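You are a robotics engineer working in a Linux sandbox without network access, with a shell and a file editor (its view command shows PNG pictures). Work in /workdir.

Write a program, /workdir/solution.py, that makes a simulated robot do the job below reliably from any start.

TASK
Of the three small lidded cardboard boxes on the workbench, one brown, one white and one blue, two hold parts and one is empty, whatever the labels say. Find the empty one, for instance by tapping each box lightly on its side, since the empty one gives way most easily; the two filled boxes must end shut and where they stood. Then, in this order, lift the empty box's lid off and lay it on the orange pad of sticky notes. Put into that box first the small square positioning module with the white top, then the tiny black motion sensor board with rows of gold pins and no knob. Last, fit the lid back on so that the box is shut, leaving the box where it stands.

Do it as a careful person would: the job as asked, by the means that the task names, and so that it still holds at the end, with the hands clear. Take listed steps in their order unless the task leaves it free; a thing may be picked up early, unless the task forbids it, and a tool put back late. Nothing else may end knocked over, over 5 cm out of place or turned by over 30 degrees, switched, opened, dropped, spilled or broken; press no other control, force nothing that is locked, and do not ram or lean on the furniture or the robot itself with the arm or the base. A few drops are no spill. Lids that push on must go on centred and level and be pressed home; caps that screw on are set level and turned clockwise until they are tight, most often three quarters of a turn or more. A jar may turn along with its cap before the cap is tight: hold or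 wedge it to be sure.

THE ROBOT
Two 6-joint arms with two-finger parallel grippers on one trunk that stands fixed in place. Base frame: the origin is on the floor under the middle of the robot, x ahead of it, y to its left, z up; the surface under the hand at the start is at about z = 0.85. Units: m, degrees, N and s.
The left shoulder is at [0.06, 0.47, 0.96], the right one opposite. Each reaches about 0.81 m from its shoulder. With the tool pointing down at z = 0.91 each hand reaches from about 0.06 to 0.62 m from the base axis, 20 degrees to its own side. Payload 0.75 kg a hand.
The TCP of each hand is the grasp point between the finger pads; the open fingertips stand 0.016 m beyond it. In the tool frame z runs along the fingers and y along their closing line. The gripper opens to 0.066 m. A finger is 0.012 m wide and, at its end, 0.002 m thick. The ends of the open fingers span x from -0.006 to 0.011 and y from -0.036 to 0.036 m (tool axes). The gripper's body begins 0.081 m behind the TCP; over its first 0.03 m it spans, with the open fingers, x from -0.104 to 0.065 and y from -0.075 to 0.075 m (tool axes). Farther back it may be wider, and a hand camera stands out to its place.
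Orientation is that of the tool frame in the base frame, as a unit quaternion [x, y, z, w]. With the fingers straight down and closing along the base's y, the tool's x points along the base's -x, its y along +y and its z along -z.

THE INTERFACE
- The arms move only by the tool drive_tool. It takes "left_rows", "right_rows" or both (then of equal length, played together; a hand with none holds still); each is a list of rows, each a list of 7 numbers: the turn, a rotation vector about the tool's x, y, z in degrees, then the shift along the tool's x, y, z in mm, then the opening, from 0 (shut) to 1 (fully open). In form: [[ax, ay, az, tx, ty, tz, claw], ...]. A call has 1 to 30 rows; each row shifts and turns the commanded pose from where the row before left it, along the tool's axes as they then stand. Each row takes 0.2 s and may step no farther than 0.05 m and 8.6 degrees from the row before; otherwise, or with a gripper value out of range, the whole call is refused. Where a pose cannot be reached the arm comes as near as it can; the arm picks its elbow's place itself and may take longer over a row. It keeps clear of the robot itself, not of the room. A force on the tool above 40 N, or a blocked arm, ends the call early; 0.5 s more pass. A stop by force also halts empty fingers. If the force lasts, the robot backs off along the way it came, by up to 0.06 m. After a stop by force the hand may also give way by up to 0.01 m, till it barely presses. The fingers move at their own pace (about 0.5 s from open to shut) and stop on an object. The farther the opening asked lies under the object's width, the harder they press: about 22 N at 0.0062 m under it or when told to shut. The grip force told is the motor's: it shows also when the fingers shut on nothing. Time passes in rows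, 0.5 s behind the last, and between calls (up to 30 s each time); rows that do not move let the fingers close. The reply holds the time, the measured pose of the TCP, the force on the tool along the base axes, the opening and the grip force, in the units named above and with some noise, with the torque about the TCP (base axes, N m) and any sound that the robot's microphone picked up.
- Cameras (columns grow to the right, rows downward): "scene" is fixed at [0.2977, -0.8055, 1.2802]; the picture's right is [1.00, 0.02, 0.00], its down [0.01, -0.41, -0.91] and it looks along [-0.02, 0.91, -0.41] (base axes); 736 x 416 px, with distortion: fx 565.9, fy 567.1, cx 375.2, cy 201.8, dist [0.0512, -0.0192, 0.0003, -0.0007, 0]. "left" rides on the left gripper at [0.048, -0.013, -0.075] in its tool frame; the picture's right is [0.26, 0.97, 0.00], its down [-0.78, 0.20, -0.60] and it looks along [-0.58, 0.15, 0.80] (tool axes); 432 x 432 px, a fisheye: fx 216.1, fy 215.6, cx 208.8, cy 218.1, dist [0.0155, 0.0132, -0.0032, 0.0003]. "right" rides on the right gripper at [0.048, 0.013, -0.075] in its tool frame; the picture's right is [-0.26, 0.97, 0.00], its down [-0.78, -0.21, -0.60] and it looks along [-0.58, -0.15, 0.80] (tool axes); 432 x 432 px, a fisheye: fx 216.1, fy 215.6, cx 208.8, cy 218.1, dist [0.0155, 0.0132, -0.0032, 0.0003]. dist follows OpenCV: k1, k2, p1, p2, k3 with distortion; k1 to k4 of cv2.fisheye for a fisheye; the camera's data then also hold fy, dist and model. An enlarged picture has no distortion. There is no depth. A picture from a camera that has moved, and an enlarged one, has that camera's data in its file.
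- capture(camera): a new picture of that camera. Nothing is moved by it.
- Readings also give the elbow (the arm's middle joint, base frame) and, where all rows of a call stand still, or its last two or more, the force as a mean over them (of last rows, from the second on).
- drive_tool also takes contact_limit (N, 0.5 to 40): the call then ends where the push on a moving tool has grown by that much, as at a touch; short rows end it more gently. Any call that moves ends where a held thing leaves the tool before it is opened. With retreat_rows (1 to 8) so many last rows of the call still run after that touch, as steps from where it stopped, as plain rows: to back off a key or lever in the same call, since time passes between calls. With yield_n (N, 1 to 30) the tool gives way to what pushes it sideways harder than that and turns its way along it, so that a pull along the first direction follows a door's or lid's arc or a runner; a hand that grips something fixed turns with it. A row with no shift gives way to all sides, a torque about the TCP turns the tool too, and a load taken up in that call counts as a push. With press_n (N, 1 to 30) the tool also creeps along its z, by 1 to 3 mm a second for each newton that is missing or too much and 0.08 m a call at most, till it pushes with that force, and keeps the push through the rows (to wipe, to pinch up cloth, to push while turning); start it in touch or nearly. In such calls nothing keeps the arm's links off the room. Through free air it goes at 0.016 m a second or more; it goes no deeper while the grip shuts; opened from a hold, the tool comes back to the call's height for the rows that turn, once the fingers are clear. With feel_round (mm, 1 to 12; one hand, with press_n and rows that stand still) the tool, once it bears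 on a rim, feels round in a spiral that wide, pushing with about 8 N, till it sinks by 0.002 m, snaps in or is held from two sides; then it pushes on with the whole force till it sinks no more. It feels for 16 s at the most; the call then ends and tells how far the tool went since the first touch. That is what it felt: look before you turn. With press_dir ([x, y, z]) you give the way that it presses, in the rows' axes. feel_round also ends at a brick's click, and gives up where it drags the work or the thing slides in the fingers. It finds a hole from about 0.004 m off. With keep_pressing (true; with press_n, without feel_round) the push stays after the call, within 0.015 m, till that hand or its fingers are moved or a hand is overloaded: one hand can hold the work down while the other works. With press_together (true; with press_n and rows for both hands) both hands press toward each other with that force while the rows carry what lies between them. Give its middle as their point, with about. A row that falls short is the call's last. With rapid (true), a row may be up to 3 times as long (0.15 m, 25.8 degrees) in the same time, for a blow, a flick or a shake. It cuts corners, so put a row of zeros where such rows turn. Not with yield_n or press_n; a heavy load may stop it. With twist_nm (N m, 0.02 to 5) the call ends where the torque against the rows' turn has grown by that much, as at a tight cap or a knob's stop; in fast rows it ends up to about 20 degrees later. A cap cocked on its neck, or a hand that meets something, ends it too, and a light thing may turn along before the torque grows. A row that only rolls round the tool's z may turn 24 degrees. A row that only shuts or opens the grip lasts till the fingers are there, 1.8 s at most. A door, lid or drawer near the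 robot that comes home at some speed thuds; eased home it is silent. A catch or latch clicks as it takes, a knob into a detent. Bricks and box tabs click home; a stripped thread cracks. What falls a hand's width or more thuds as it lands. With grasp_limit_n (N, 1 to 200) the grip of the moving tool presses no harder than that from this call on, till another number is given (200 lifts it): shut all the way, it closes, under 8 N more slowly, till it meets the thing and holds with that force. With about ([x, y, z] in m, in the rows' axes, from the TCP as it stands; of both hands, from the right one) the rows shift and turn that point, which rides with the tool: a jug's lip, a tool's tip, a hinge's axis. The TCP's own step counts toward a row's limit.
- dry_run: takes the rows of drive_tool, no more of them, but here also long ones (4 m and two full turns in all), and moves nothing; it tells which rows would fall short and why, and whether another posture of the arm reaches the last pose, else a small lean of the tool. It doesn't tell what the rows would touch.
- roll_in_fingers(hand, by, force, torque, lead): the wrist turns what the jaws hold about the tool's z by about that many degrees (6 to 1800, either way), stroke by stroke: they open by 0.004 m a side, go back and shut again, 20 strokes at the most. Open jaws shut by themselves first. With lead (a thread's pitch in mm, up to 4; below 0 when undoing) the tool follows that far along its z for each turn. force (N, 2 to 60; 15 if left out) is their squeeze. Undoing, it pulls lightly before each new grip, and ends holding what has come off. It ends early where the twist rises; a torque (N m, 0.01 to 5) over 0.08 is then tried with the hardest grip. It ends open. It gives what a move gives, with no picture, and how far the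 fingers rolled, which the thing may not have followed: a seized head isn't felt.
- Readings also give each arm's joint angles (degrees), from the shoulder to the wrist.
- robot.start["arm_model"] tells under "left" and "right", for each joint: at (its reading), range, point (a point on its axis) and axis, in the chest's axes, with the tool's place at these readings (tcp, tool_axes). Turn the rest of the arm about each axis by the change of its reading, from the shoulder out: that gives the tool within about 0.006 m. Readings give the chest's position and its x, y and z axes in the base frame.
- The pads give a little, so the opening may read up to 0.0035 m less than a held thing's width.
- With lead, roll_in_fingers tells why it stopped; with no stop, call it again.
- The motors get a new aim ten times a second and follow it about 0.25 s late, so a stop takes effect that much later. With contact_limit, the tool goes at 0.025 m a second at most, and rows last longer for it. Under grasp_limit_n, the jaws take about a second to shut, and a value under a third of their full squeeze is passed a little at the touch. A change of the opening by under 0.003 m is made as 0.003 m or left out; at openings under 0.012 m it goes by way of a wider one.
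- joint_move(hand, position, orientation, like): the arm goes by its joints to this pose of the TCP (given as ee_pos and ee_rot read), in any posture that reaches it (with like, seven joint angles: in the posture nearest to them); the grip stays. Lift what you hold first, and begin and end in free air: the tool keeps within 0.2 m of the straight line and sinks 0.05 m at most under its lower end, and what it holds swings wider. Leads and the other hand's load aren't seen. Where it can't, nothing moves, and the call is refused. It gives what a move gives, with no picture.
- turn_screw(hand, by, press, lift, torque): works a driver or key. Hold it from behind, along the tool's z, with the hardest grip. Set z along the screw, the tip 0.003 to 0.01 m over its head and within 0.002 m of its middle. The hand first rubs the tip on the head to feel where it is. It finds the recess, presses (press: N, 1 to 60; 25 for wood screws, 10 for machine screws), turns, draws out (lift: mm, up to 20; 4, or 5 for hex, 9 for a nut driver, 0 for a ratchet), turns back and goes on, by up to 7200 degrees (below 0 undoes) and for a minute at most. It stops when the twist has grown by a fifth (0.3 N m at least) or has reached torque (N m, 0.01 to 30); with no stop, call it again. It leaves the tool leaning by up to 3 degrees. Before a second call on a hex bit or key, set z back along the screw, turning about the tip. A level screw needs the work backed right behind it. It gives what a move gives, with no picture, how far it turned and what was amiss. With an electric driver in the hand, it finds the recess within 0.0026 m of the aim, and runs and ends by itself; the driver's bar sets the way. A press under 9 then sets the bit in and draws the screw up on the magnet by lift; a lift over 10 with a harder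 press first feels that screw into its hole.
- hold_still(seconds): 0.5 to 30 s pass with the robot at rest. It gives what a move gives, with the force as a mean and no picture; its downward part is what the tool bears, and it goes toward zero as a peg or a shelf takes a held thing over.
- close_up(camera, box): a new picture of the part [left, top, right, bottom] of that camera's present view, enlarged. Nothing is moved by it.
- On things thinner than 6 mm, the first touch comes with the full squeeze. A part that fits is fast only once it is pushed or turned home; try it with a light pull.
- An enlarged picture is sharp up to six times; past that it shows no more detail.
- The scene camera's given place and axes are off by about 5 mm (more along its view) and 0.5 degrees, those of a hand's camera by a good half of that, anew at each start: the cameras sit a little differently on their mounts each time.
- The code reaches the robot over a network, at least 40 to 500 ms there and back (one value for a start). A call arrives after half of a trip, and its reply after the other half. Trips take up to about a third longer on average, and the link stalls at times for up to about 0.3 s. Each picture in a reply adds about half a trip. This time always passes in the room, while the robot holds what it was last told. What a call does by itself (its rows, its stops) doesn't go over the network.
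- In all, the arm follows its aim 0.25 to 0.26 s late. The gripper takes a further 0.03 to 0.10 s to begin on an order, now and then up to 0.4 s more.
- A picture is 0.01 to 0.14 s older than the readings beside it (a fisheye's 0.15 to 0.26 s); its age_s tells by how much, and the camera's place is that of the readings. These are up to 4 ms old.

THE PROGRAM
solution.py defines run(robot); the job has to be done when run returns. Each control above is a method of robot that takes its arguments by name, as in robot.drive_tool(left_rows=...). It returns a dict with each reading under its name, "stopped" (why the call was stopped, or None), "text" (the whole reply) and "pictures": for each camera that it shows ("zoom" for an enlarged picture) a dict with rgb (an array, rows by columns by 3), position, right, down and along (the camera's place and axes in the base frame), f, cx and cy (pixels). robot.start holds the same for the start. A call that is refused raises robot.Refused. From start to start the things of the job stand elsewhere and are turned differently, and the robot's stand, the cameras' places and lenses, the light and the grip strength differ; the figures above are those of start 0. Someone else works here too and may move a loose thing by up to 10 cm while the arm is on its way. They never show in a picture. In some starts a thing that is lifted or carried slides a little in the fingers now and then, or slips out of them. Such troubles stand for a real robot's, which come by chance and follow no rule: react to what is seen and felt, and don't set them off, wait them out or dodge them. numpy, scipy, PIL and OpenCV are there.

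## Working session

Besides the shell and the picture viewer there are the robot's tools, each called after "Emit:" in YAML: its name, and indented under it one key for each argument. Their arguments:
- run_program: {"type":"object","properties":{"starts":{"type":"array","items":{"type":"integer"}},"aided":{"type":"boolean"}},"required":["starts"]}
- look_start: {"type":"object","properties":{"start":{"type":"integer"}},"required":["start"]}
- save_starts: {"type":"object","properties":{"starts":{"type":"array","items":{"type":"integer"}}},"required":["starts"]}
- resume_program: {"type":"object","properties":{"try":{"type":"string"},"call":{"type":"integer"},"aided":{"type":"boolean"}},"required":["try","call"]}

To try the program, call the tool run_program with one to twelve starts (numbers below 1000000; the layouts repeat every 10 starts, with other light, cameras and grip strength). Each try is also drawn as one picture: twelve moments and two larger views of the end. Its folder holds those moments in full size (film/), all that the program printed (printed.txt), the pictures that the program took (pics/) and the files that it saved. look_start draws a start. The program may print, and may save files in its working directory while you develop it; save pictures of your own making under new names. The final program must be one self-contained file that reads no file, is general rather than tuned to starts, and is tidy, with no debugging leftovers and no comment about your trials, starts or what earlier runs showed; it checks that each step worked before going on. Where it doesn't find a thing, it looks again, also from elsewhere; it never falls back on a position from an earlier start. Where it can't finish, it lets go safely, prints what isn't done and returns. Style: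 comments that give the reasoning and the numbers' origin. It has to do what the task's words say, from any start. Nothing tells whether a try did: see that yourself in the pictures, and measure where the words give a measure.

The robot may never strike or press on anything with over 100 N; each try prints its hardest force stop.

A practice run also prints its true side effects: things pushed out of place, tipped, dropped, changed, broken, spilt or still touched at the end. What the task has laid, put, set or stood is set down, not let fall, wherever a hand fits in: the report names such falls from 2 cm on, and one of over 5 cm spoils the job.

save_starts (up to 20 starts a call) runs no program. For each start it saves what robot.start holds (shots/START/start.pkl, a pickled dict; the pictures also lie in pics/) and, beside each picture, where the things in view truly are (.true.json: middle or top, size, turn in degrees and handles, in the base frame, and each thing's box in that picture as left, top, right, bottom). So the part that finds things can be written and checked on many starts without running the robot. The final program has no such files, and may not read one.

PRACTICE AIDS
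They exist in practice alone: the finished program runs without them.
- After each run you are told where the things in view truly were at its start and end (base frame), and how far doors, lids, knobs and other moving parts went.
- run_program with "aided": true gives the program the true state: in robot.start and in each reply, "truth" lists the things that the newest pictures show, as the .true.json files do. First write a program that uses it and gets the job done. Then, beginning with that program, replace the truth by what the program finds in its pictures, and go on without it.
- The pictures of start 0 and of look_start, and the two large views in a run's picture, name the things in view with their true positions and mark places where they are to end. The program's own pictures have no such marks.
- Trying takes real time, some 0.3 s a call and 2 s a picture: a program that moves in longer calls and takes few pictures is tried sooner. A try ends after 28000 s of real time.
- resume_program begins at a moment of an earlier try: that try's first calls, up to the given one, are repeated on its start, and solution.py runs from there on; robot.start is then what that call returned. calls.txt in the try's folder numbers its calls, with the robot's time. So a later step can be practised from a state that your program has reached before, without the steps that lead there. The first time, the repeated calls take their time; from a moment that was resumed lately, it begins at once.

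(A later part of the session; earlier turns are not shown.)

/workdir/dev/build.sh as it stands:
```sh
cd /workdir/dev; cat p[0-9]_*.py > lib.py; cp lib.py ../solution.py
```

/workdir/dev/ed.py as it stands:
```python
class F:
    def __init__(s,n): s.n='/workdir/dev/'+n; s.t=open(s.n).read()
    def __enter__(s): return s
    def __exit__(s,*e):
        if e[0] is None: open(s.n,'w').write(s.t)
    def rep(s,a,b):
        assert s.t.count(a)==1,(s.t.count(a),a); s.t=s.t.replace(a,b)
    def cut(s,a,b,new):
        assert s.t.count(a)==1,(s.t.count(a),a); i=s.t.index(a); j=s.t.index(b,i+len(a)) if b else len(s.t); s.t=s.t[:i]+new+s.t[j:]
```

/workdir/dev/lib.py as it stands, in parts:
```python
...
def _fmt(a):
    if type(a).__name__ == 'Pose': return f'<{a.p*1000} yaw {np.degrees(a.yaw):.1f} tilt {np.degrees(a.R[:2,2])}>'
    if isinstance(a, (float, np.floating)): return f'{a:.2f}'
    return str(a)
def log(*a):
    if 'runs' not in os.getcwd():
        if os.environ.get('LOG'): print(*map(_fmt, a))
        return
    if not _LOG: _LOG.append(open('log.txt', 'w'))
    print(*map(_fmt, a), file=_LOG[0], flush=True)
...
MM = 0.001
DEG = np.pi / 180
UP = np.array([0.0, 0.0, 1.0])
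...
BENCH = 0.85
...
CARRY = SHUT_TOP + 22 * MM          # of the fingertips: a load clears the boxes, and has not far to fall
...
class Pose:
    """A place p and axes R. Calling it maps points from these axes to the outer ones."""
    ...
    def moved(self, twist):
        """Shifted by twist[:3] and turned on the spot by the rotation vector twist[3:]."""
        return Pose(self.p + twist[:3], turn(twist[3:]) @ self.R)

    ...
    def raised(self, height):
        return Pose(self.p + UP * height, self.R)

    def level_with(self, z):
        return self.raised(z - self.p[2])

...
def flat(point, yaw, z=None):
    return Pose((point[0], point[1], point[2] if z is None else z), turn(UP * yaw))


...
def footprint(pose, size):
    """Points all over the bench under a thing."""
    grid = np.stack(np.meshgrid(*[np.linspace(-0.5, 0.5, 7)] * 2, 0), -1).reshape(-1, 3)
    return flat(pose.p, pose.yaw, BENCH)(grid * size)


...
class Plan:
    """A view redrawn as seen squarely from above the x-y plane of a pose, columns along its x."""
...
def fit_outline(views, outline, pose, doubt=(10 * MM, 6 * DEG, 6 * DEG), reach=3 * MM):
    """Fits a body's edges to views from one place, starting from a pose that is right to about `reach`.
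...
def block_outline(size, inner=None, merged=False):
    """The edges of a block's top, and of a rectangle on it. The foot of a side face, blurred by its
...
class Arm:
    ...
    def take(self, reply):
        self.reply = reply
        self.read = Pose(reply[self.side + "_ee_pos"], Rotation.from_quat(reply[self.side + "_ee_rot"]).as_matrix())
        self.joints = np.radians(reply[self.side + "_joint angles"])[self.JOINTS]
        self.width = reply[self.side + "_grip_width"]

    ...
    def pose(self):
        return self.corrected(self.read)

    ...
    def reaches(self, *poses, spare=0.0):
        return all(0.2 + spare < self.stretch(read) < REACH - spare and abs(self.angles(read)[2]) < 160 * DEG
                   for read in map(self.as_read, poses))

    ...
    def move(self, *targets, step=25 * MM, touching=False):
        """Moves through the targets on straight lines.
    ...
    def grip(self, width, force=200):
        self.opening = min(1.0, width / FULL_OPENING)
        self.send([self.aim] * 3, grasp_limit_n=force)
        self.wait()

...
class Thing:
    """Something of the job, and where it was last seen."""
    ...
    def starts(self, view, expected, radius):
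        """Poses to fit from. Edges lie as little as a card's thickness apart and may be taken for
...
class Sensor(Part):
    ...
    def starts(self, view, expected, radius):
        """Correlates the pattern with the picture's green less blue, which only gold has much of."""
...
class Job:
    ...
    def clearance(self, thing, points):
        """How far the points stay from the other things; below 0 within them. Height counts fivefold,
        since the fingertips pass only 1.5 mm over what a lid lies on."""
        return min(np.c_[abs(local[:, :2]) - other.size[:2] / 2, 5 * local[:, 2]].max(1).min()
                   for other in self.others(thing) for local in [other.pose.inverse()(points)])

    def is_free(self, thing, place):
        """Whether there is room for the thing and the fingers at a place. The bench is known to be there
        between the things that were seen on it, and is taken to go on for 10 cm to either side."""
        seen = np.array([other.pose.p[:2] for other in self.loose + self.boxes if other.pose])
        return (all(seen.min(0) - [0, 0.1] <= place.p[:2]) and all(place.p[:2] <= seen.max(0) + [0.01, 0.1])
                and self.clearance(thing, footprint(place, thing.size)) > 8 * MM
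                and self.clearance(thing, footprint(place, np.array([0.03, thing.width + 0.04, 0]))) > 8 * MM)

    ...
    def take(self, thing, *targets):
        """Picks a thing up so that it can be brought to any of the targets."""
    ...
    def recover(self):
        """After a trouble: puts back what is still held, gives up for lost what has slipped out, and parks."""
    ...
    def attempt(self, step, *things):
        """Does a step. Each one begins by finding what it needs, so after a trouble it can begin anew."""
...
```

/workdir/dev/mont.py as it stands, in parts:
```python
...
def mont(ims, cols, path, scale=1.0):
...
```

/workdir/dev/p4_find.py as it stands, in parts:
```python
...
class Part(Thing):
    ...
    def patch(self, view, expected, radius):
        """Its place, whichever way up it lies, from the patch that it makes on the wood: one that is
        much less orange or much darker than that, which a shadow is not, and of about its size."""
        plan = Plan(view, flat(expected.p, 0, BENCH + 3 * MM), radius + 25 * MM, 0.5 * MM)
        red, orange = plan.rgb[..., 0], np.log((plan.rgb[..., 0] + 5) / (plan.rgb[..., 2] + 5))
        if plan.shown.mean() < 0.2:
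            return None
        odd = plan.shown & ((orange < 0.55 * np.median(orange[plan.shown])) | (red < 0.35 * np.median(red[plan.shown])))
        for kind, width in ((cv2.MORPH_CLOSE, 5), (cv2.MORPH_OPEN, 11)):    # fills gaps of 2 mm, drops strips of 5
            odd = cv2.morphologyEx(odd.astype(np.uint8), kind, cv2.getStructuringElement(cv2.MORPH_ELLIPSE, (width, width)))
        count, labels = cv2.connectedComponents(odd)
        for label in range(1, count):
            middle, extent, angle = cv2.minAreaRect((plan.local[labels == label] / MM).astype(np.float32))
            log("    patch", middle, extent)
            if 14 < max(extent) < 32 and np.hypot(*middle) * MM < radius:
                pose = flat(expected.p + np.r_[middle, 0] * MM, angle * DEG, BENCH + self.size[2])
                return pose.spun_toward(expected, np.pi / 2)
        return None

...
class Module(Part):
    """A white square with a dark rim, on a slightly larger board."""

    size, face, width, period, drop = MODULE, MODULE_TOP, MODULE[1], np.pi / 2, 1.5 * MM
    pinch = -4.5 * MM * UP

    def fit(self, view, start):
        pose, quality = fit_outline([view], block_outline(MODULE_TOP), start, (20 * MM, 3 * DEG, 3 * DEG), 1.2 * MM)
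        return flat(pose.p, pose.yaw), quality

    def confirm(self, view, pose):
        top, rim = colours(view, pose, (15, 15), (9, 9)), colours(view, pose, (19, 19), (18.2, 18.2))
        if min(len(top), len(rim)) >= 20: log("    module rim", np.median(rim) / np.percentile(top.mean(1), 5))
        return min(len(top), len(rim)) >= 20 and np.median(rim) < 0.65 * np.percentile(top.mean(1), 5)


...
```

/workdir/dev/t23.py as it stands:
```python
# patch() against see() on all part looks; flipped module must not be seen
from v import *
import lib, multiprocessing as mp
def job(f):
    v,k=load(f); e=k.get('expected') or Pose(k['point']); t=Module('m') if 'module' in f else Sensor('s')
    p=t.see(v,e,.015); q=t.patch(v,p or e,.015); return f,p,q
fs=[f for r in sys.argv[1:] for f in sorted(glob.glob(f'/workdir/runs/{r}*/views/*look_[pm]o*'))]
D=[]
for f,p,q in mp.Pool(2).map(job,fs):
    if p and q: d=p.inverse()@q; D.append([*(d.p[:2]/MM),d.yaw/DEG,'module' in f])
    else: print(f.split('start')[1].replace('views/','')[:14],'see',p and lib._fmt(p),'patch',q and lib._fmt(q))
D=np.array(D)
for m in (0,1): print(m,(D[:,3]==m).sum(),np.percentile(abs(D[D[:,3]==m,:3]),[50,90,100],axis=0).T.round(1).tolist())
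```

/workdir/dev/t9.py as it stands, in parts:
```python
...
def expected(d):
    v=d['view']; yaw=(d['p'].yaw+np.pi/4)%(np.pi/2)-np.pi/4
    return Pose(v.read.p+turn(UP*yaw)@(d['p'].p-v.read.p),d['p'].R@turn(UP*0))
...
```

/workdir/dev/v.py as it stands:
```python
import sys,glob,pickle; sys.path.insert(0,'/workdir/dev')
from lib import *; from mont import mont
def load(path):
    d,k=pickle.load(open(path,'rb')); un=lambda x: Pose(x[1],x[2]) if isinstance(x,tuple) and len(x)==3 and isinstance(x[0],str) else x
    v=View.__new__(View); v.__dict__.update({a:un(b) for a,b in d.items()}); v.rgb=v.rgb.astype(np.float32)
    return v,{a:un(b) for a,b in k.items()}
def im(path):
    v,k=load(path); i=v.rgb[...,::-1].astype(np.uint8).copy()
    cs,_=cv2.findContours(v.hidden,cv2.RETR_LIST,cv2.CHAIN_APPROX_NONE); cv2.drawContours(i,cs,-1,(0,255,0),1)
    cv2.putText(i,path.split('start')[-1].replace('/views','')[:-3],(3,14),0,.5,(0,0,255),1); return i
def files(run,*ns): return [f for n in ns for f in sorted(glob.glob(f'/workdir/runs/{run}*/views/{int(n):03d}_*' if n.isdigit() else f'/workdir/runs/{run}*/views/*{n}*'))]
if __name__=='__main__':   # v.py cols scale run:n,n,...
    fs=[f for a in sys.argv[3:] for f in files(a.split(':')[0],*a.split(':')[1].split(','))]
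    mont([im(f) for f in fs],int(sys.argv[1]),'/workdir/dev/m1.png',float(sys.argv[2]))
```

```bash
cd /workdir/dev; python3 - <<'E'
from ed import F
with F('p4_find.py') as f:
    f.rep("""        return flat(pose.p, pose.yaw), quality

    def confirm(self, view, pose):
        top, rim""", """        # The oblong shield on its underside passes for a top that is tilted by 9 degrees or more.
        return flat(pose.p, pose.yaw), quality - 0.03 * max(0, pose.tilt / DEG - 5)

    def confirm(self, view, pose):
        top, rim""")
    f.rep("    pinch = -4.5 * MM * UP\n", "    pinch, enough = -5.2 * MM * UP, 0.88\n")
    f.cut("        \"\"\"Its place, whichever way up it lies", "        count, labels = cv2.connectedComponents(odd)", '''        """Its place, whichever way up it lies, from a patch of about its size that is much greyer,
        brighter or darker than its ground, more so than a shadow."""
        base = max(BENCH, expected.p[2] - self.size[2])
        plan = Plan(view, flat(expected.p, 0, base + 3 * MM), radius + 25 * MM, 0.5 * MM)
        ground = cv2.medianBlur(plan.rgb.astype(np.uint8), 101)      # 5 cm wide, of which a part takes up a fifth
        red, _, blue = np.log((plan.rgb + 5) / (ground + 5.0)).transpose(2, 0, 1)
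        odd = plan.shown & ((blue - red > 0.3) | (blue > 0.4) | (red < -0.8))
        for kind, width in ((cv2.MORPH_CLOSE, 7), (cv2.MORPH_OPEN, 11)):    # fills gaps of 3 mm, drops strips of 5
            odd = cv2.morphologyEx(odd.astype(np.uint8), kind, cv2.getStructuringElement(cv2.MORPH_ELLIPSE, (width, width)))
''')
    f.rep("angle * DEG, BENCH + self.size[2])", "angle * DEG, base + self.size[2])")
E
sh build.sh; python3 t23.py 032
```

```text
10/042_look_po see None patch <[422.3 110.4 856. ] yaw -13.6 tilt [0. 0.]>
10/043_look_po see None patch <[421.9 110.7 856. ] yaw -14.0 tilt [0. 0.]>
10/044_look_po see None patch <[422.1 110.6 856. ] yaw -14.0 tilt [0. 0.]>
10/045_look_po see None patch <[422.4 110.2 856. ] yaw -14.0 tilt [0. 0.]>
10/046_look_po see None patch <[421.9 110.1 856. ] yaw -14.0 tilt [0. 0.]>
10/047_look_po see None patch <[421.8 110.5 856. ] yaw -14.0 tilt [0. 0.]>
10/048_look_po see None patch <[421.9 110.5 856. ] yaw -14.0 tilt [0. 0.]>
10/049_look_po see None patch <[421.6 110.7 856. ] yaw -14.9 tilt [0. 0.]>
10/050_look_po see None patch <[421.8 110.3 856. ] yaw -14.0 tilt [0. 0.]>
10/051_look_po see None patch <[422.  110.7 856. ] yaw -14.0 tilt [0. 0.]>
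10/052_look_po see None patch <[422.  111.1 856. ] yaw -13.6 tilt [0. 0.]>
10/053_look_po see None patch <[422.4 110.5 856. ] yaw -14.0 tilt [0. 0.]>
10/054_look_po see None patch <[422.2 110.9 856. ] yaw -13.4 tilt [0. 0.]>
10/055_look_po see None patch <[421.9 110.5 856. ] yaw -14.0 tilt [0. 0.]>
10/056_look_po see None patch <[421.9 110.3 856. ] yaw -14.0 tilt [0. 0.]>
10/057_look_po see None patch <[422.  110.5 856. ] yaw -14.0 tilt [0. 0.]>
10/058_look_po see None patch <[422.2 111.2 856. ] yaw -14.0 tilt [0. 0.]>
10/059_look_po see None patch <[421.6 110.3 856. ] yaw -14.0 tilt [0. 0.]>
10/060_look_po see None patch <[422.2 111.1 856. ] yaw -13.5 tilt [0. 0.]>
10/061_look_po see None patch <[421.8 110.5 856. ] yaw -13.5 tilt [0. 0.]>
10/062_look_po see None patch <[421.9 110.2 856. ] yaw -13.6 tilt [0. 0.]>
10/063_look_po see None patch <[421.9 110.7 856. ] yaw -14.0 tilt [0. 0.]>
11/108_look_po see None patch None
11/117_look_mo see <[ 375.4 -122.9  861.6] yaw 129.2 tilt [0. 0.]> patch None
12/053_look_mo see <[ 426.8 -270.5  864.7] yaw -127.5 tilt [0. 0.]> patch None
12/054_look_mo see <[ 426.9 -270.6  864. ] yaw -127.6 tilt [0. 0.]> patch None
13/047_look_po see None patch None
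13/056_look_mo see <[ 390.  -118.2  859.5] yaw 25.6 tilt [0. 0.]> patch None
13/057_look_mo see <[ 390.5 -118.2  858.7] yaw 25.0 tilt [0. 0.]> patch None
14/031_look_mo see <[398.4 -28.3 862.4] yaw -27.9 tilt [0. 0.]> patch None
18/053_look_mo see <[434.8 158.1 862.7] yaw 33.7 tilt [0. 0.]> patch None
18/054_look_mo see <[434.7 157.8 862.3] yaw 33.5 tilt [0. 0.]> patch None
19/040_look_po see None patch None
19/049_look_po see None patch <[ 449.1 -189.1  856. ] yaw 18.4 tilt [0. 0.]>
19/050_look_po see None patch <[ 450.2 -189.7  856. ] yaw 21.8 tilt [0. 0.]>
19/051_look_po see None patch <[ 449.6 -189.6  856. ] yaw 21.8 tilt [0. 0.]>
19/052_look_po see None patch None
26/038_look_mo see <[405.8 109.5 863.5] yaw -131.3 tilt [0. 0.]> patch None
26/039_look_mo see <[406.3 109.3 864.4] yaw -131.3 tilt [0. 0.]> patch None
0 8 [[1.5, 3.2, 3.4], [0.6, 1.0, 1.2], [5.5, 24.4, 35.6]]
1 22 [[0.2, 1.2, 1.6], [0.3, 1.4, 2.1], [0.5, 1.5, 2.5]]
```

```bash
cd /workdir/dev; cat > e_flip.py <<'E'

RNG = np.random.default_rng(int(os.getcwd().split('start')[-1]) + 1000 * int(os.getcwd().split('/')[-1][:3]))
def run(robot):
    job = Job(robot)
    job.attempt(job.survey)
    for part in job.parts[::-1]:
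        for rnd in range(5 if part is job.parts[1] else 3):
            for count in range(5):
                try:
                    log("STEP take", part.name, rnd, job.arm.reply["clock"])
                    if count: job.recover()
                    job.take(part)
                    break
                except Trouble as trouble:
                    log("TROUBLE", trouble)
                    if 'not found' in str(trouble): break
            if not job.held:
                print("FAILED", part.name, rnd); job.recover(); break
            arm = job.arm
            print("took", part.name, rnd, count, part.face_up, round(arm.width / MM, 1))
            if rnd == (4 if part is job.parts[1] else 2):
                job.recover(); break
            try:
                here = arm.pose
                shifts = RNG.uniform(-1, 1, (200, 3)) * [.05, .08, 0]
                p = next((here.p + s for s in shifts if job.is_free(part, flat(here.p + s, 0, BENCH + .01)) and job.clearance(part, footprint(flat(here.p + s, 0), part.size)) > .02), here.p)
                for _ in range(50):
                    a = RNG.uniform(0, 2 * np.pi)
                    pose = Pose(np.r_[p[:2], BENCH + RNG.uniform(.045, .06)], here.R).moved(np.r_[0, 0, 0, np.array([np.cos(a), np.sin(a), 0]) * RNG.uniform(30, 50) * DEG])
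                    if arm.reaches(pose, spare=.01) and pose.tilt < 52 * DEG and pose.R[2, 0] > -.1: break
                else: pose = here
                arm.move(here.level_with(CARRY + .02), pose.level_with(CARRY + .02), pose)
                arm.grip(arm.width + 10 * MM)
                log("DROP", part.name, arm.pose)
                arm.move(arm.pose.raised(.03))
            except Trouble as trouble:
                log("TROUBLE", trouble)
            job.recover()
    job.recover()
E
cat lib.py e_flip.py > ../solution.py
```

```text
(no output)
```

Emit:
run_program:
  starts: [2,4,7,8]

```text
start 2: the program ran to its end; ended at 717 s after 450 calls; force stops 0; side effects: none; picture: runs/034_start2/film.png
truly, at the start (base frame, m): box lid middle [0.38, -0.039, 0.869], turned -90.0 degrees; sticky notes middle [0.312, -0.309, 0.855], turned 141.0 degrees; positioning module middle [0.434, -0.06, 0.853], turned 85.0 degrees; parts box middle [0.38, -0.039, 0.861], turned -90.0 degrees; motion sensor board middle [0.426, -0.271, 0.856], turned 142.0 degrees; box lid middle [0.28, 0.121, 0.869], turned -90.0 degrees; box lid middle [0.25, -0.039, 0.869], turned -90.0 degrees; parts box middle [0.28, 0.121, 0.861], turned -90.0 degrees; parts box middle [0.25, -0.039, 0.861], turned -90.0 degrees; soldering iron middle [0.629, -0.425, 0.891], turned 0.0 degrees; header board middle [0.63, -0.295, 0.858], turned -90.0 degrees; encoder knob middle [0.509, 0.019, 0.875], turned to 0.0 degrees (shut 0.0, open 360.0); black lead middle [0.499, -0.033, 0.864]; rotary encoder middle [0.513, 0.019, 0.859], turned -87.0 degrees; display module middle [0.513, 0.066, 0.854], turned -88.0 degrees; servo plug middle [0.573, -0.186, 0.853],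 turned 0.0 degrees
truly, at the end (base frame, m): box lid middle [0.38, -0.039, 0.869], turned -90.0 degrees; sticky notes middle [0.312, -0.309, 0.855], turned 141.0 degrees; positioning module middle [0.45, 0.032, 0.853], turned 170.0 degrees; parts box middle [0.38, -0.039, 0.861], turned -90.0 degrees; motion sensor board middle [0.451, -0.32, 0.853], turned 162.0 degrees; probe lead middle [0.542, 0.524, 0.857]; brass tip cleaner middle [0.56, -0.51, 0.863], turned -90.0 degrees; iron cord middle [0.551, -0.582, 0.857]; solder spool middle [0.57, -0.605, 0.888], turned to -0.0 degrees (shut 0.0, open 360.0); soldering iron middle [0.629, -0.425, 0.891], turned 0.0 degrees; box lid middle [0.28, 0.121, 0.869], turned -90.0 degrees; parts box middle [0.28, 0.121, 0.861], turned -90.0 degrees; solder reel stand middle [0.57, -0.605, 0.874], turned -90.0 degrees; probe lead middle [0.61, 0.495, 0.86]; test probe middle [0.615, 0.365, 0.857], turned -90.0 degrees; red lead middle [0.503, 0.145, 0.865]
truly, parts that move: encoder knob turns from 0 (shut) to 360 (open) degrees: 0 at the start, 0 to 0 on the way, 0 at the end; servo tester switch turns from -12 (shut) to 12 (open) degrees: -12 at the start, -12 to -12 on the way, -12 at the end; servo tester dial turns from -90 (shut) to 90 (open) degrees: 0 at the start, 0 to 0 on the way, 0 at the end; meter dial turns from -60 (shut) to 60 (open) degrees: -60 at the start, -60 to -60 on the way, -60 at the end; solder spool turns from 0 (shut) to 360 (open) degrees: -0 at the start, -0 to -0 on the way, -0 at the end
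took motion sensor board 0 0 True 17.1
took motion sensor board 1 0 False 21.3
FAILED motion sensor board 2
took positioning module 0 0 True 21.0
took positioning module 1 0 True 21.0
took positioning module 2 0 True 21.3

start 4: the program ran to its end; ended at 773 s after 420 calls; force stops 0; side effects: none; picture: runs/034_start4/film.png
truly, at the start (base frame, m): 
truly, at the end (base frame, m): box lid middle [0.38, 0.111, 0.869], turned -90.0 degrees; sticky notes middle [0.315, -0.007, 0.855], turned -66.0 degrees; positioning module middle [0.367, 0.247, 0.853], turned 83.0 degrees; parts box middle [0.38, 0.111, 0.861], turned -90.0 degrees; motion sensor board middle [0.419, 0.021, 0.853], turned 94.0 degrees; box lid middle [0.28, 0.271, 0.869], turned -90.0 degrees; parts box middle [0.28, 0.271, 0.861], turned -90.0 degrees; probe lead middle [0.542, 0.424, 0.857]; brass tip cleaner middle [0.56, -0.61, 0.863], turned -90.0 degrees; soldering iron middle [0.629, -0.525, 0.891], turned 0.0 degrees; probe lead middle [0.61, 0.395, 0.86]; box lid middle [0.25, 0.111, 0.869], turned -90.0 degrees; servo plug middle [0.573, -0.286, 0.853], turned 0.0 degrees; parts box middle [0.25, 0.111, 0.861], turned -90.0 degrees; solder wire middle [0.538, -0.702, 0.876]; header board middle [0.63, -0.395, 0.858], turned -90.0 degrees
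truly, parts that move: encoder knob turns from 0 (shut) to 360 (open) degrees: 0 at the start, 0 to 0 on the way, 0 at the end
took motion sensor board 0 0 True 17.1
took motion sensor board 1 0 False 21.3
FAILED motion sensor board 2
took positioning module 0 0 True 21.0
took positioning module 1 0 True 21.0
took positioning module 2 0 True 22.1

start 7: the program ran to its end; ended at 827 s after 545 calls; force stops 0; side effects: none; picture: runs/034_start7/film.png
truly, at the start (base frame, m): box lid middle [0.38, 0.237, 0.869], turned -90.0 degrees; sticky notes middle [0.238, -0.037, 0.855], turned -9.0 degrees; positioning module middle [0.447, 0.289, 0.853], turned 129.0 degrees; parts box middle [0.38, 0.237, 0.861], turned -90.0 degrees; motion sensor board middle [0.431, 0.107, 0.856], turned -39.0 degrees; brass tip cleaner middle [0.56, -0.51, 0.863], turned -90.0 degrees; solder wire middle [0.538, -0.602, 0.876]; iron cord middle [0.552, -0.582, 0.857]; solder spool middle [0.57, -0.605, 0.888], turned to -0.0 degrees (shut 0.0, open 360.0); soldering iron middle [0.629, -0.425, 0.891], turned 0.0 degrees; box lid middle [0.28, 0.397, 0.869], turned -90.0 degrees; solder reel stand middle [0.57, -0.605, 0.874], turned -90.0 degrees; parts box middle [0.28, 0.397, 0.861], turned -90.0 degrees; box lid middle [0.25, 0.237, 0.869], turned -90.0 degrees; iron rest middle [0.657, -0.425, 0.876], turned -90.0 degrees; parts box middle [0.25, 0.237, 0.861], turned -90.0 degrees
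truly, at the end (base frame, m): box lid middle [0.38, 0.237, 0.869], turned -90.0 degrees; sticky notes middle [0.238, -0.037, 0.855], turned -9.0 degrees; positioning module middle [0.426, 0.351, 0.853], turned 23.0 degrees; parts box middle [0.38, 0.237, 0.861], turned -90.0 degrees; motion sensor board middle [0.465, 0.121, 0.855], turned -89.0 degrees; box lid middle [0.28, 0.397, 0.869], turned -90.0 degrees; parts box middle [0.28, 0.397, 0.861], turned -90.0 degrees; box lid middle [0.25, 0.237, 0.869], turned -90.0 degrees; parts box middle [0.25, 0.237, 0.861], turned -90.0 degrees; probe lead middle [0.542, 0.524, 0.857]; brass tip cleaner middle [0.56, -0.51, 0.863], turned -90.0 degrees; solder wire middle [0.538, -0.602, 0.876]; iron cord middle [0.552, -0.582, 0.857]; solder spool middle [0.57, -0.605, 0.888], turned to -0.0 degrees (shut 0.0, open 360.0); soldering iron middle [0.629, -0.425, 0.891], turned 0.0 degrees; solder reel stand middle [0.57, -0.605, 0.874], turned -90.0 degrees
truly, parts that move: solder spool turns from 0 (shut) to 360 (open) degrees: -0 at the start, -0 to -0 on the way, -0 at the end; servo tester switch turns from -12 (shut) to 12 (open) degrees: -12 at the start, -12 to -12 on the way, -12 at the end; servo tester dial turns from -90 (shut) to 90 (open) degrees: 0 at the start, 0 to 0 on the way, 0 at the end; encoder knob turns from 0 (shut) to 360 (open) degrees: 0 at the start, 0 to 0 on the way, 0 at the end; plus contact spring slides from 0 (shut) to 2 (open) mm: -0 at the start, -0 to -0 on the way, -0 at the end
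took motion sensor board 0 0 True 17.3
FAILED motion sensor board 1
took positioning module 0 1 True 21.0
took positioning module 1 0 False 22.2
took positioning module 2 0 False 22.2

start 8: the program ran to its end; ended at 470 s after 303 calls; force stops 0; side effects: none; picture: runs/034_start8/film.png
truly, at the start (base frame, m): box lid middle [0.38, 0.195, 0.869], turned -90.0 degrees; sticky notes middle [0.293, 0.091, 0.855], turned -40.0 degrees; positioning module middle [0.418, 0.274, 0.853], turned 63.0 degrees; parts box middle [0.38, 0.195, 0.861], turned -90.0 degrees; motion sensor board middle [0.433, 0.158, 0.856], turned -56.0 degrees; box lid middle [0.28, 0.355, 0.869], turned -90.0 degrees; brass tip cleaner middle [0.56, -0.56, 0.863], turned -90.0 degrees; parts box middle [0.28, 0.355, 0.861], turned -90.0 degrees; soldering iron middle [0.629, -0.475, 0.891], turned 0.0 degrees; box lid middle [0.25, 0.195, 0.869], turned -90.0 degrees; solder wire middle [0.538, -0.652, 0.876]; iron cord middle [0.552, -0.632, 0.857]; parts box middle [0.25, 0.195, 0.861], turned -90.0 degrees; solder spool middle [0.57, -0.655, 0.888], turned to -0.0 degrees (shut 0.0, open 360.0); solder reel stand middle [0.57, -0.655, 0.874], turned -90.0 degrees; header board middle [0.63, -0.345, 0.858], turned -90.0 degrees
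truly, at the end (base frame, m): box lid middle [0.38, 0.195, 0.869], turned -90.0 degrees; sticky notes middle [0.293, 0.091, 0.855], turned -40.0 degrees; positioning module middle [0.443, 0.368, 0.853], turned 43.0 degrees; parts box middle [0.38, 0.195, 0.861], turned -90.0 degrees; motion sensor board middle [0.508, 0.165, 0.858], turned 57.0 degrees; box lid middle [0.28, 0.355, 0.869], turned -90.0 degrees; parts box middle [0.28, 0.355, 0.861], turned -90.0 degrees; box lid middle [0.25, 0.195, 0.869], turned -90.0 degrees; parts box middle [0.25, 0.195, 0.861], turned -90.0 degrees; probe lead middle [0.542, 0.474, 0.857]; brass tip cleaner middle [0.56, -0.56, 0.863], turned -90.0 degrees; solder wire middle [0.538, -0.652, 0.876]; soldering iron middle [0.629, -0.475, 0.891], turned 0.0 degrees; iron cord middle [0.552, -0.632, 0.857]; probe lead middle [0.61, 0.445, 0.86]; solder spool middle [0.57, -0.655, 0.888], turned to -0.0 degrees (shut 0.0, open 360.0)
truly, parts that move: solder spool turns from 0 (shut) to 360 (open) degrees: -0 at the start, -0 to -0 on the way, -0 at the end; encoder knob turns from 0 (shut) to 360 (open) degrees: 0 at the start, 0 to 0 on the way, 0 at the end; servo tester switch turns from -12 (shut) to 12 (open) degrees: -12 at the start, -12 to -12 on the way, -12 at the end; servo tester dial turns from -90 (shut) to 90 (open) degrees: 0 at the start, 0 to 0 on the way, 0 at the end; minus contact spring slides from 0 (shut) to 2 (open) mm: -0 at the start, -0 to -0 on the way, -0 at the end; meter dial turns from -60 (shut) to 60 (open) degrees: -60 at the start, -60 to -60 on the way, -60 at the end; hot plate switch turns from -12 (shut) to 12 (open) degrees: -12 at the start, -12 to -12 on the way, -12 at the end
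took motion sensor board 0 0 True 17.3
FAILED motion sensor board 1
took positioning module 0 0 True 21.4
took positioning module 1 0 False 22.2
took positioning module 2 0 True 22.2
```

```bash
cd /workdir/dev; for s in 2 4 7 8; do echo == $s; grep -E 'STEP|TROUBLE|DROP|gripped|view .* (look|scan) mot|note mot|push' /workdir/runs/034_start$s/log.txt | awk '/STEP take motion sensor board 1/{p=1} /STEP take positioning/{p=0} p' | cut -c1-110 | sed 's/motion sensor board/S/' | tr '\n' '|' | sed 's/  */ /g; s/note S None[^|]*|/-/g; s/ view //g; s/scan S|//g' | cut -c1-1500; echo; done
```

```text
== 2
STEP take S 1 240.10|43  -44  -45  -46  -47  -49  note S <[ 461.2 -379.8 863. ] yaw 31.0 tilt [ 0. -0.]> right level [2.1 0.7] rise -0.12|50 look S| note S <[ 464.2 -380.5 863. ] yaw 31.0 tilt [0. 0.]> right level [2.1 0.7] rise -0.12|51 look S| note S <[ 464.4 -380.4 863. ] yaw 32.0 tilt [0. 0.]> right level [2.1 0.7] rise -0.12|gripped S 21.30 <[ 1.1 2.5 -12. ] yaw -179.7 tilt [-0.3 -0.3]>|DROP S <[ 443.4 -318.4 904. ] yaw -149.1 tilt [ 12.1 -28.2]>|STEP take S 2 308.00|54  -55  note S <[ 444.9 -318.5 863. ] yaw 0.0 tilt [ 0. -0.]> right level [2.1 0.7] rise -0.12|56 look S| note S <[ 446.4 -319.7 863. ] yaw -2.0 tilt [0. 0.]> right level [2.1 0.7] rise -0.12|57 look S| -59  -60  -61  -62  -63  -TROUBLE the S is not where it was expected|STEP take S 2 329.70|65  -66  -67  note S <[ 444.4 -318.8 863. ] yaw 5.5 tilt [ 0. -0.]> right level [2.1 0.7] rise -0.12|68 look S| -70  note S <[ 445.1 -319.3 863. ] yaw -20.3 tilt [ 0. -0.]> right level [2.1 0.7] rise -0.12|TROUBLE the S is not where it was expected|STEP take S 2 363.50|71 look S| note S <[ 447.9 -319.8 863. ] yaw -14.0 tilt [0. 0.]> right level [2.1 0.7] rise -0.12|72 look S| -74  -75  -76  -77  -78  -TROUBLE the S is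 not where it was expected|STEP take S 2 388.40|80  -81  note S <[ 445.2 -318.6 863. ] yaw 0.0 tilt [ 0. -0.]> right level [2.1 0.7] rise -0.12|82 look S| note S <[ 447.1 -319.4 863. ] yaw -8.1 tilt [0. 0.]> right level [2.1 0.7] rise -0.12|83 look S| -85  -86  -87  -88  note S <[ 365.2 -330.4 863. ] yaw 0.

== 4
STEP take S 1 187.30|20  -21  note S <[440.9 11.6 863. ] yaw 32.0 tilt [ 0. -0.]> left level [ 2.2 -0.4] rise -1.39|22 look S| note S <[441.4 9.7 863. ] yaw 33.7 tilt [0. 0.]> right level [ 0.7 -1.4] rise 2.51|23 look S| note S <[442.9 9.1 863. ] yaw 33.7 tilt [0. 0.]> right level [ 0.7 -1.4] rise 2.51|gripped S 21.30 <[ 2.2 1.7 -12.1] yaw 0.1 tilt [20.3 -0.4]>|DROP S <[431. 19. 900.2] yaw 49.3 tilt [40.7 -4.9]>|STEP take S 2 287.90|26  -27  note S <[417. 16.1 863. ] yaw 37.9 tilt [0. 0.]> left level [ 2.2 -0.4] rise -1.39|28 look S| note S <[419.9 10.5 863. ] yaw 39.1 tilt [0. 0.]> right level [ 0.7 -1.4] rise 2.51|29 look S| note S <[420.1 10.5 863. ] yaw 39.8 tilt [0. 0.]> right level [ 0.7 -1.4] rise 2.51|gripped S 17.10 <[ -0.4 -0.6 -11.6] yaw -179.8 tilt [-18.1 0.2]>|TROUBLE the right arm was stopped: stopped in row 3 (right hand): the held thing left the tool; the commanded |STEP take S 2 347.60|TROUBLE the right hand stays 13 mm off its aim|STEP take S 2 359.20|30 look S| note S <[413.8 7.5 872. ] yaw 41.2 tilt [0. 0.]> right level [ 0.7 -1.4] rise 2.51|31 look S| note S <[413.1 7. 872. ] yaw 41.2 tilt [0. 0.]> right level [ 0.7 -1.4] rise 2.51|gripped S 0.00 <[ -6.5 -2.4 -20.3] yaw -178.9 tilt [-17.2 0.1]>|TROUBLE the fingers did not get hold of the S|STEP take S 2 452.60|32 look S| note S <[413.3 8.2 875.1] yaw 42.0 tilt [0. 0.]> right level [ 0.7 -1.4] rise 2.51|33 look S| note S <[412.9 7.8 875.1] yaw 41.6 tilt [0. 0.]> right level [ 0.7 -1.4] rise 2.51|gripped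 S 

== 7
STEP take S 1 248.90|52  -53  -54  -55  -56  -58  -59  -60  -61  -62  -64  -65  -66  -67  -68  -70  -71  -72  -73  -74  note S <[507.5 68.4 863. ] yaw 0.0 tilt [0. 0.]> left level [-2.4 0.3] rise 0.11|75 look S| -77  -78  -79  -80  -81  -TROUBLE the S is not where it was expected|STEP take S 1 294.40|83  -84  -85  -86  -87  -89  -90  -91  -92  -93  -95  -96  -97  -98  -99  -101  -102  -103  -104  note S <[508.2 68.2 863. ] yaw 0.0 tilt [0. 0.]> left level [-2.4 0.3] rise 0.11|105 look S| -107  -108  -109  -110  -111  -TROUBLE the S is not where it was expected|STEP take S 1 358.00|113  -114  -115  -116  -117  -119  -120  -121  -122  -123  -125  -126  -127  -128  -129  -131  -132  -133  -134  -135  note S <[507.2 68.5 863. ] yaw -0.0 tilt [0. 0.]> left level [-2.4 0.3] rise 0.11|136 look S| -138  -139  -140  -141  -142  -TROUBLE the S is not where it was expected|STEP take S 1 420.80|144  -145  -146  -147  -148  -150  -151  -152  -153  -154  -156  -157  -158  -159  -160  -162  -163  -164  -165  -166  note S <[507.6 67.7 863. ] yaw 0.0 tilt [0. 0.]> left level [-2.4 0.3] rise 0.11|167 look S| -169  -170  -171  -172  -173  -TROUBLE the S is not where it was expected|STEP take S 1 483.20|175  -176  -177  -178  -179  -181  -182  -183  -184  -185  -187  -188  -189  -190  -191  -193  -194  -195  -196  -197  note S <[507.3 68. 863. ] yaw 0.0 tilt [0. 0.]> left level [-2.4 0.3] rise 0.11|198 look S| -200  -201  -202  -203  -204  -TROUBLE the S is not where it was expected|

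== 8
STEP take S 1 221.30|43  -44  -45  -46  -47  -49  -50  -51  -52  -53  -55  -56  -57  -58  -59  -61  -62  -63  -64  -65  -67  -68  -69  -70  -71  -73  -74  -75  -76  -77  -79  -80  -81  -82  -83  -TROUBLE not found: S|
```

```bash
cd /workdir/dev; python3 v.py 6 0.45 034_start2:49,50,51,55,56,57 034_start4:21,22,23,27,28,29,30,31,32,33 034_start7:51,52,53,54,74,75 034_start8:42,43,44,45,46,47,48,49
```

```text
(no output)
```

View /workdir/dev/m1.png

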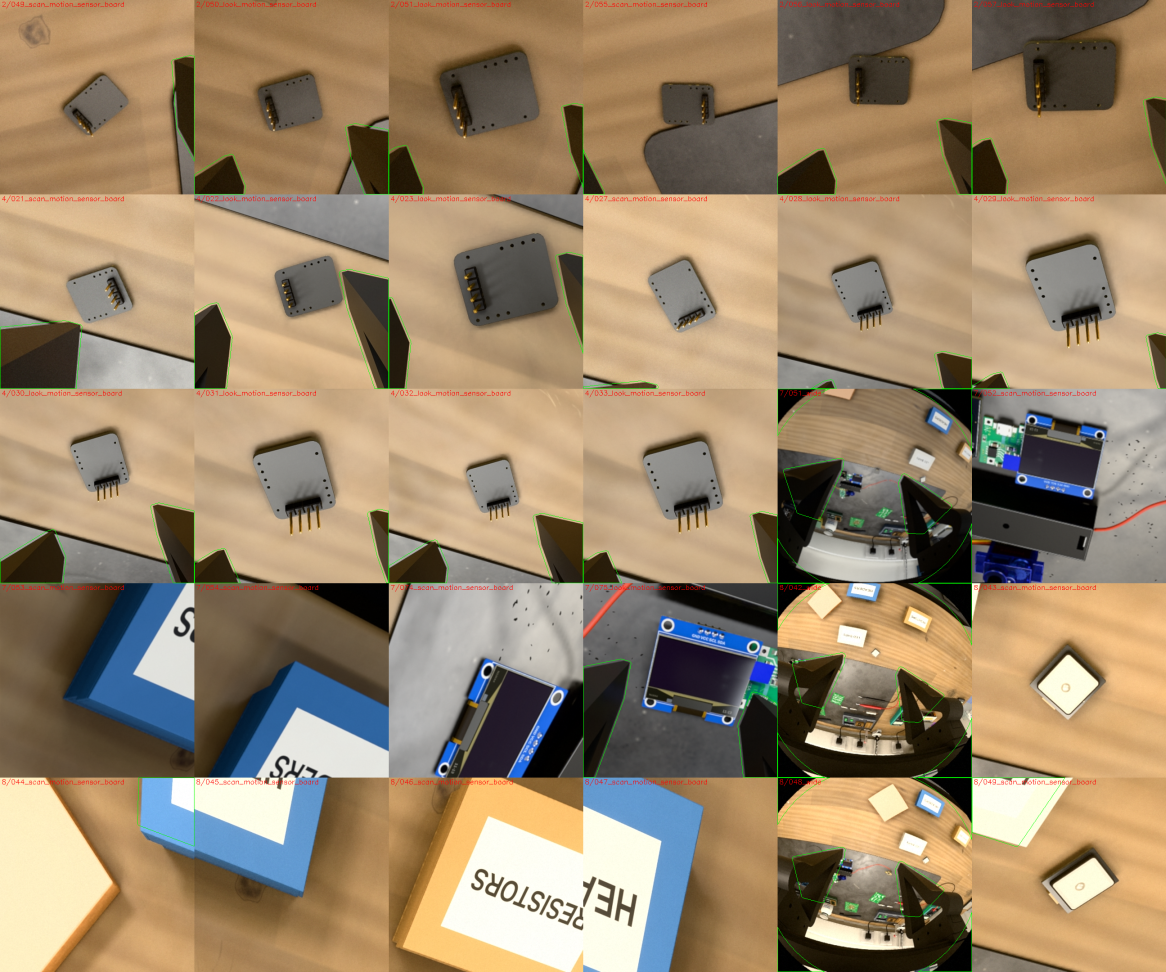

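```bash
cd /workdir/dev; grep -vE '  fit|patch|module rim' /workdir/runs/034_start4/log.txt | awk '/STEP take motion sensor board 2/{p=1} /STEP take positioning/{p=0} p' | cut -c1-220 | sed 's/motion sensor board/S/; s/  */ /g' | head -70; echo; grep -h 'left the tool' /workdir/runs/0[123]*/log.txt | wc -l; for f in /workdir/runs/0[123]*/log.txt; do awk -v f=$f '/^gripped/{g=$2" "$3} /left the tool/{print substr(f,15,12), g}' $f; done | tr '\n' ';'
```

```text
STEP take S 2 287.90
 miss [0.4 0.3 0.4] 0
 miss [0.7 0.4 1.8] 0
 view 25 wide
 view 26 scan S
 note S None left level [ 2.2 -0.4] rise -1.39
 view 27 scan S
 note S <[417. 16.1 863. ] yaw 37.9 tilt [0. 0.]> left level [ 2.2 -0.4] rise -1.39
plan S 31.57 right <[417.4 16.4 855.7] yaw -142.1 tilt [13.6 10.6]> 28.91
 miss [ 0.1 -0.1 -1.2] 0
 miss [ 0.5 0.2 -1.3] 0
 view 28 look S
 note S <[419.9 10.5 863. ] yaw 39.1 tilt [0. 0.]> right level [ 0.7 -1.4] rise 2.51
 miss [-0.5 0.1 1. ] 0
 view 29 look S
 note S <[420.1 10.5 863. ] yaw 39.8 tilt [0. 0.]> right level [ 0.7 -1.4] rise 2.51
 again S <[ 0.2 -0.2 0. ] yaw 0.7 tilt [0. 0.]>
 miss [ 0.5 0.5 -0.5] 0
 waiting [ 0.8 1.3 -0.1] 0.00
 miss [-0.9 -2.1 -7.7] 1
 waiting [-0.7 -0.7 -1.3] 0.00
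 miss [ 0. -0.7 -1.8] 0
 waiting [0.2 0.3 0.5] 0.00
 miss [ 0.1 -0.1 -0.2] 0
gripped S 17.10 <[ -0.4 -0.6 -11.6] yaw -179.8 tilt [-18.1 0.2]>
TROUBLE the right arm was stopped: stopped in row 3 (right hand): the held thing left the tool; the commanded pose is now the measured one
STEP take S 2 347.60
 waiting [0. 0.3 0.3] 0.00
 miss [ -2.1 -1.4 -15.6] 0
 miss [ -1.4 -1.9 -12.7] 0
TROUBLE the right hand stays 13 mm off its aim
STEP take S 2 359.20
 miss [-0.2 -1.9 -9.6] 0
 miss [-0.7 -0.9 -5.7] 0
 waiting [0.2 0.2 0.5] 0.00
 waiting [0.2 0.4 0.3] 0.00
 waiting [0.1 0.2 0.4] 0.00
 waiting [-0.1 0. 0.4] 0.00
 miss [-0.6 -1.3 -6.5] 0
 waiting [0.1 0. 0.4] 0.00
 waiting [-0.2 0. 0.5] 0.00
 miss [ 0.1 -1.5 -2.9] 0
 miss [-0.1 0.7 0.7] 0
 miss [-1.7 -0.8 -7.3] 1
 waiting [-0.2 -0.8 -0.9] 0.00
 miss [ 0. -1.3 -7.6] 1
 waiting [ 0.4 0.8 -0.3] 0.00
 miss [4.2 1.3 0.5] 0
plan S 30.28 right <[422.3 11.8 864.7] yaw -139.9 tilt [13.8 11.5]> 37.64
 miss [ 2.9 1.6 10.5] 0
 view 30 look S
 note S <[413.8 7.5 872. ] yaw 41.2 tilt [0. 0.]> right level [ 0.7 -1.4] rise 2.51
 miss [0.9 0.3 5.7] 0
 view 31 look S
 note S <[413.1 7. 872. ] yaw 41.2 tilt [0. 0.]> right level [ 0.7 -1.4] rise 2.51
 again S <[-0.8 0.1 0. ] yaw 0.0 tilt [0. 0.]>
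 miss [ 0.7 -1.5 -2.1] 0
 miss [ 1.3 -1.1 0.3] 0
 waiting [0.3 0.3 0. ] 0.30
 miss [ 1.7 -0.9 -8.1] 1
 waiting [ 0.1 -0.3 -1. ] 0.00
 miss [ 0.2 -0.2 1. ] 0
gripped S 0.00 <[ -6.5 -2.4 -20.3] yaw -178.9 tilt [-17.2 0.1]>
TROUBLE the fingers did not get hold of the S
STEP take S 2 452.60
 miss [0.4 0.7 1.9] 1
 miss [0.7 0.7 1.4] 0
plan S 26.88 right <[413.5 7.4 867.7] yaw -138.8 tilt [11.2 9.8]> 41.78
 waiting [0.1 0.2 0.5] 0.00
 miss [-0.5 2.7 3.6] 0

21
016_start0/l white lid;023_start5/l white lid;025_start0/l white lid;025_start1/l positioning module;025_start9/l white lid;026_start4/l brown lid;026_start9/l white lid;026_start9/l blue lid;027_start4/l white lid;027_start4/l blue lid;027_start7/l white lid;027_start7/l white lid;030_start4/l white lid;030_start4/l brown lid;030_start7/l blue lid;030_start7/l brown lid;032_start10/ positioning module;032_start14/ white lid;032_start19/ positioning module;032_start19/ white lid;034_start4/l motion sensor;
```

```bash
cd /workdir/dev; for f in /workdir/runs/0[23]*/log.txt; do grep -vE '  fit|patch|module rim|waiting|STEP' $f | grep -A4 'left the tool' | cut -c1-75 | sed 's/TROUBLE the \(.*\) arm was stopped: stopped in/\1/; s/  */ /g' | tr '\n' '|' | sed 's/--|/\n/g' | sed "s|^|${f:14:12} |"; done | sed 's/\([0-9]\{3\}_start\)/\n\1/g' | grep . | cut -c1-190; grep -n -B3 -A12 'left the tool' /workdir/runs/034_start4/calls.txt | cut -c1-200 | head -40
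```

```text
023_start5/l right row 7 (right hand): the held |J right 0 0.492 53.100 22.400 86.700 3.700 72.100 147.700 49.300 29.200 47.| view 55 wide| guesses white lid [0.92, 0.68, 0.66, 0.65, 0.93, 0
025_start0/l right row 6 (right hand): the held | miss [ -1.3 -2.5 -11.3] 1| miss [ 1.6 3.1 -3.8] 0| miss [-0.2 1.5 1.9] 0| view 55 wide|
025_start1/l left row 6 (left hand): the held th| miss [ -1.4 2.7 -12.8] 1| miss [ 0.6 -0.9 -3. ] 0| miss [ 1.8 0.5 -3. ] 0| view 66 look white box|
025_start9/l right row 18 (right hand): the held| miss [-0.3 -0.6 -3.4] 0| miss [-1.1 -0.8 -2. ] 0| miss [-2.7 -1.2 -1. ] 1| miss [-2.8 -0.7 -4. ] 1|
026_start4/l left row 6 (left hand): the held th| miss [-0.2 -1.3 -2.8] 0| miss [ 0.9 -0.5 0.5] 0| view 63 wide| guesses brown lid [0.89, 0.84, 0.7, 0.64, 0.9, 0.89, 0.69, 0.63, 0.93, 0.|
026_start9/l right row 6 (right hand): the held | miss [-0.3 0.4 -3.4] 0| miss [ 1.1 -1.6 0.4] 0| view 46 wide| guesses white lid [0.83, 0.6, 0.58, 0.58, 0.92, 0.59, 0.58, 0.57, 0.94, 0|
026_start9/l right row 9 (right hand): the held | miss [ 1.4 -0.4 -1. ] 0| miss [1.4 0.3 1.8] 0| view 59 wide| guesses blue lid [0.92, 0.58, 0.58, 0.55, 0.94, 0.59, 0.58, 0.54, 0.95, 0|
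027_start4/l left row 7 (left hand): the held th| miss [-1.3 -1.2 -4.3] 0| miss [-2.5 -2.5 1.5] 0| view 68 wide| guesses white lid [0.9, 0.74, 0.69, 0.68, 0.91, 0.85, 0.73, 0.66, 0.92, 0|
027_start4/l left row 8 (left hand): the held th| miss [-2. 3.5 -6.3] 1| miss [-2. -2.5 -2.9] 0| miss [-2.1 -1.2 -0.3] 0| view 198 wide|
027_start7/l left row 7 (left hand): the held th| miss [ 1. 0.1 -6.5] 0| miss [ 0.9 -1.5 2.7] 0| view 85 wide| guesses white lid [0.89, 0.88, 0.81, 0.69, 0.9, 0.87, 0.85, 0.71, 0.92, 0|
027_start7/l left row 8 (left hand): the held th| miss [ 2.8 -1.7 -3.9] 0| miss [ 0.7 -0.1 0.4] 0| view 143 wide| guesses white lid [0.93, 0.91, 0.89, 0.77, 0.93, 0.92, 0.81, 0.76, 0.93, |
030_start4/l left row 7 (left hand): the held th| miss [-2.3 2.4 -7.8] 1| miss [ 1.7 -0.4 -1.2] 0| miss [ 0.3 -0.2 0.5] 0| view 15 wide|
030_start4/l left row 5 (left hand): the held th| miss [ 1.5 -0.1 -0.2] 0| miss [ 2.2 -0.4 -0.2] 0| view 208 wide| guesses brown lid [0.88, 0.87, 0.71, 0.64, 0.92, 0.91, 0.71, 0.65, 0.93, |
030_start7/l left row 6 (left hand): the held th| miss [-1.9 0. -2.9] 1| miss [ 1.6 -0.3 -1.8] 0| miss [-1.2 0.8 1.2] 0| view 60 wide|
030_start7/l left row 7 (left hand): the held th| miss [ 2.3 -1.1 -4.1] 0| miss [ 2.2 -2.4 -0.7] 0| view 224 wide| guesses brown lid [0.83, 0.83, 0.63, 0.63, 0.91, 0.84, 0.81, 0.63, 0.94, |
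032_start10/ left row 6 (left hand): the held th| miss [ 2.1 -3.8 0.8] 0| miss [ 0.6 -0.1 -1.8] 0| view 39 look white box| note white box <[428.9 -20.2 867.7] yaw 91.0 tilt [0.8 0.2]> left l
032_start14/ left row 10 (left hand): the held t| miss [ -0.7 1.9 -14.5] 1| miss [-0.3 -0.7 -5. ] 0| miss [-1.9 -0.9 2.4] 0| view 39 wide|
032_start19/ right row 15 (right hand): the held| miss [ 3.1 -0.1 -1.5] 0| miss [0.5 1.3 0.7] 0| view 46 look white box| note white box <[ 378.5 -192.1 871.9] yaw 89.0 tilt [0.1 0.3]> right 
032_start19/ right row 17 (right hand): the held| miss [ 1.1 1. -3.3] 0| miss [0.1 2.8 0.7] 0| view 66 wide| guesses white lid [0.95, 0.92, 0.65, 0.6, 0.96, 0.91, 0.65, 0.63, 0.95, 0|
034_start4/l right row 3 (right hand): the held | miss [ -2.1 -1.4 -15.6] 0| miss [ -1.4 -1.9 -12.7] 0|TROUBLE the right hand stays 13 mm off its aim| miss [-0.2 -1.9 -9.6] 0|
```

```bash
cd /workdir/dev; cat > t26.py <<'E'
from v import *
import lib
ims=[]
for run,ns,size in (('034_start2','49,50,51,55,56,57',(22,18,1.2)),('034_start4','21,22,23,27,28,29',(22,18,1.2)),('032_start10','41,42,43',(22,22,1.2)),('032_start19','48,49,50',(22,22,1.2))):
    size=np.array(size)*MM
    for f in files(run,*ns.split(',')):
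        v,k=load(f); e=(k.get('expected') or Pose(k['point'])).level_with(BENCH+.003)
        t=Thing('u'); t.size=t.face=size
        p,q=max((fit_outline([v],block_outline(size),s,(20*MM,3*DEG,3*DEG),1.2*MM) for s in t.starts(v,e,.015)),key=lambda x:x[1])
        print(f[14:].replace('views/','')[:20],lib._fmt(p),round(q,2))
        pl=Plan(v,flat(p.p,p.yaw),.016,.000125); i=pl.rgb[...,::-1].astype(np.uint8).copy()
        for a in range(-15,16,5): cv2.circle(i,(128+8*a,128),1,(0,0,255),-1); cv2.circle(i,(128,128+8*a),1,(0,0,255),-1)
        ims.append(i)
mont(ims,6,'/workdir/dev/m1.png',.8)
E
python3 t26.py
```

```text
034_start2/049_scan_ <[ 460.1 -379.8  856.3] yaw 120.3 tilt [2.1 2. ]> 0.88
034_start2/050_look_ <[ 464.4 -380.3  853.6] yaw 121.0 tilt [3.3 3.1]> 0.9
034_start2/051_look_ <[ 464.7 -380.2  853.1] yaw 121.4 tilt [2.1 1.2]> 0.86
034_start2/055_scan_ <[ 448.9 -318.5  854.3] yaw 72.9 tilt [-0.5  1.4]> 0.65
034_start2/056_look_ <[ 450.4 -319.9  853.1] yaw 73.7 tilt [-3.4  1.5]> 0.75
034_start2/057_look_ <[ 450.7 -320.3  853. ] yaw 74.2 tilt [-1.1  0.1]> 0.78
034_start4/021_scan_ <[443.1  11.2 850.9] yaw 122.1 tilt [-0.   1.2]> 0.91
034_start4/022_look_ <[443.7   7.1 853.3] yaw 124.0 tilt [-0.9 -0.9]> 0.91
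034_start4/023_look_ <[444.3   7.2 853. ] yaw 124.1 tilt [-1.  -1.5]> 0.91
034_start4/027_scan_ <[417.8  15.6 852.4] yaw 38.2 tilt [ 0.5 -2.2]> 0.92
034_start4/028_look_ <[421.7  11.2 849.9] yaw 39.4 tilt [1.6 0.6]> 0.81
034_start4/029_look_ <[421.2  11.  852.1] yaw 39.5 tilt [ 0.5 -1. ]> 0.86
032_start10/041_scan <[423.9 113.8 853.2] yaw 78.7 tilt [ 1.6 -2.9]> 0.9
032_start10/042_look <[422.6 111.7 853.6] yaw 76.5 tilt [-0.  -0.5]> 0.82
032_start10/043_look <[423.2 111.  848.5] yaw 76.4 tilt [-0.2 -0.9]> 0.79
032_start19/048_scan <[ 449.3 -184.7  846.4] yaw 23.5 tilt [-3.4 -0.3]> 0.9
032_start19/049_look <[ 449.2 -189.6  851.8] yaw 22.2 tilt [-2.4  1.1]> 0.79
032_start19/050_look <[ 449.8 -189.9  852.3] yaw 21.9 tilt [-3.5  0.6]> 0.8
```

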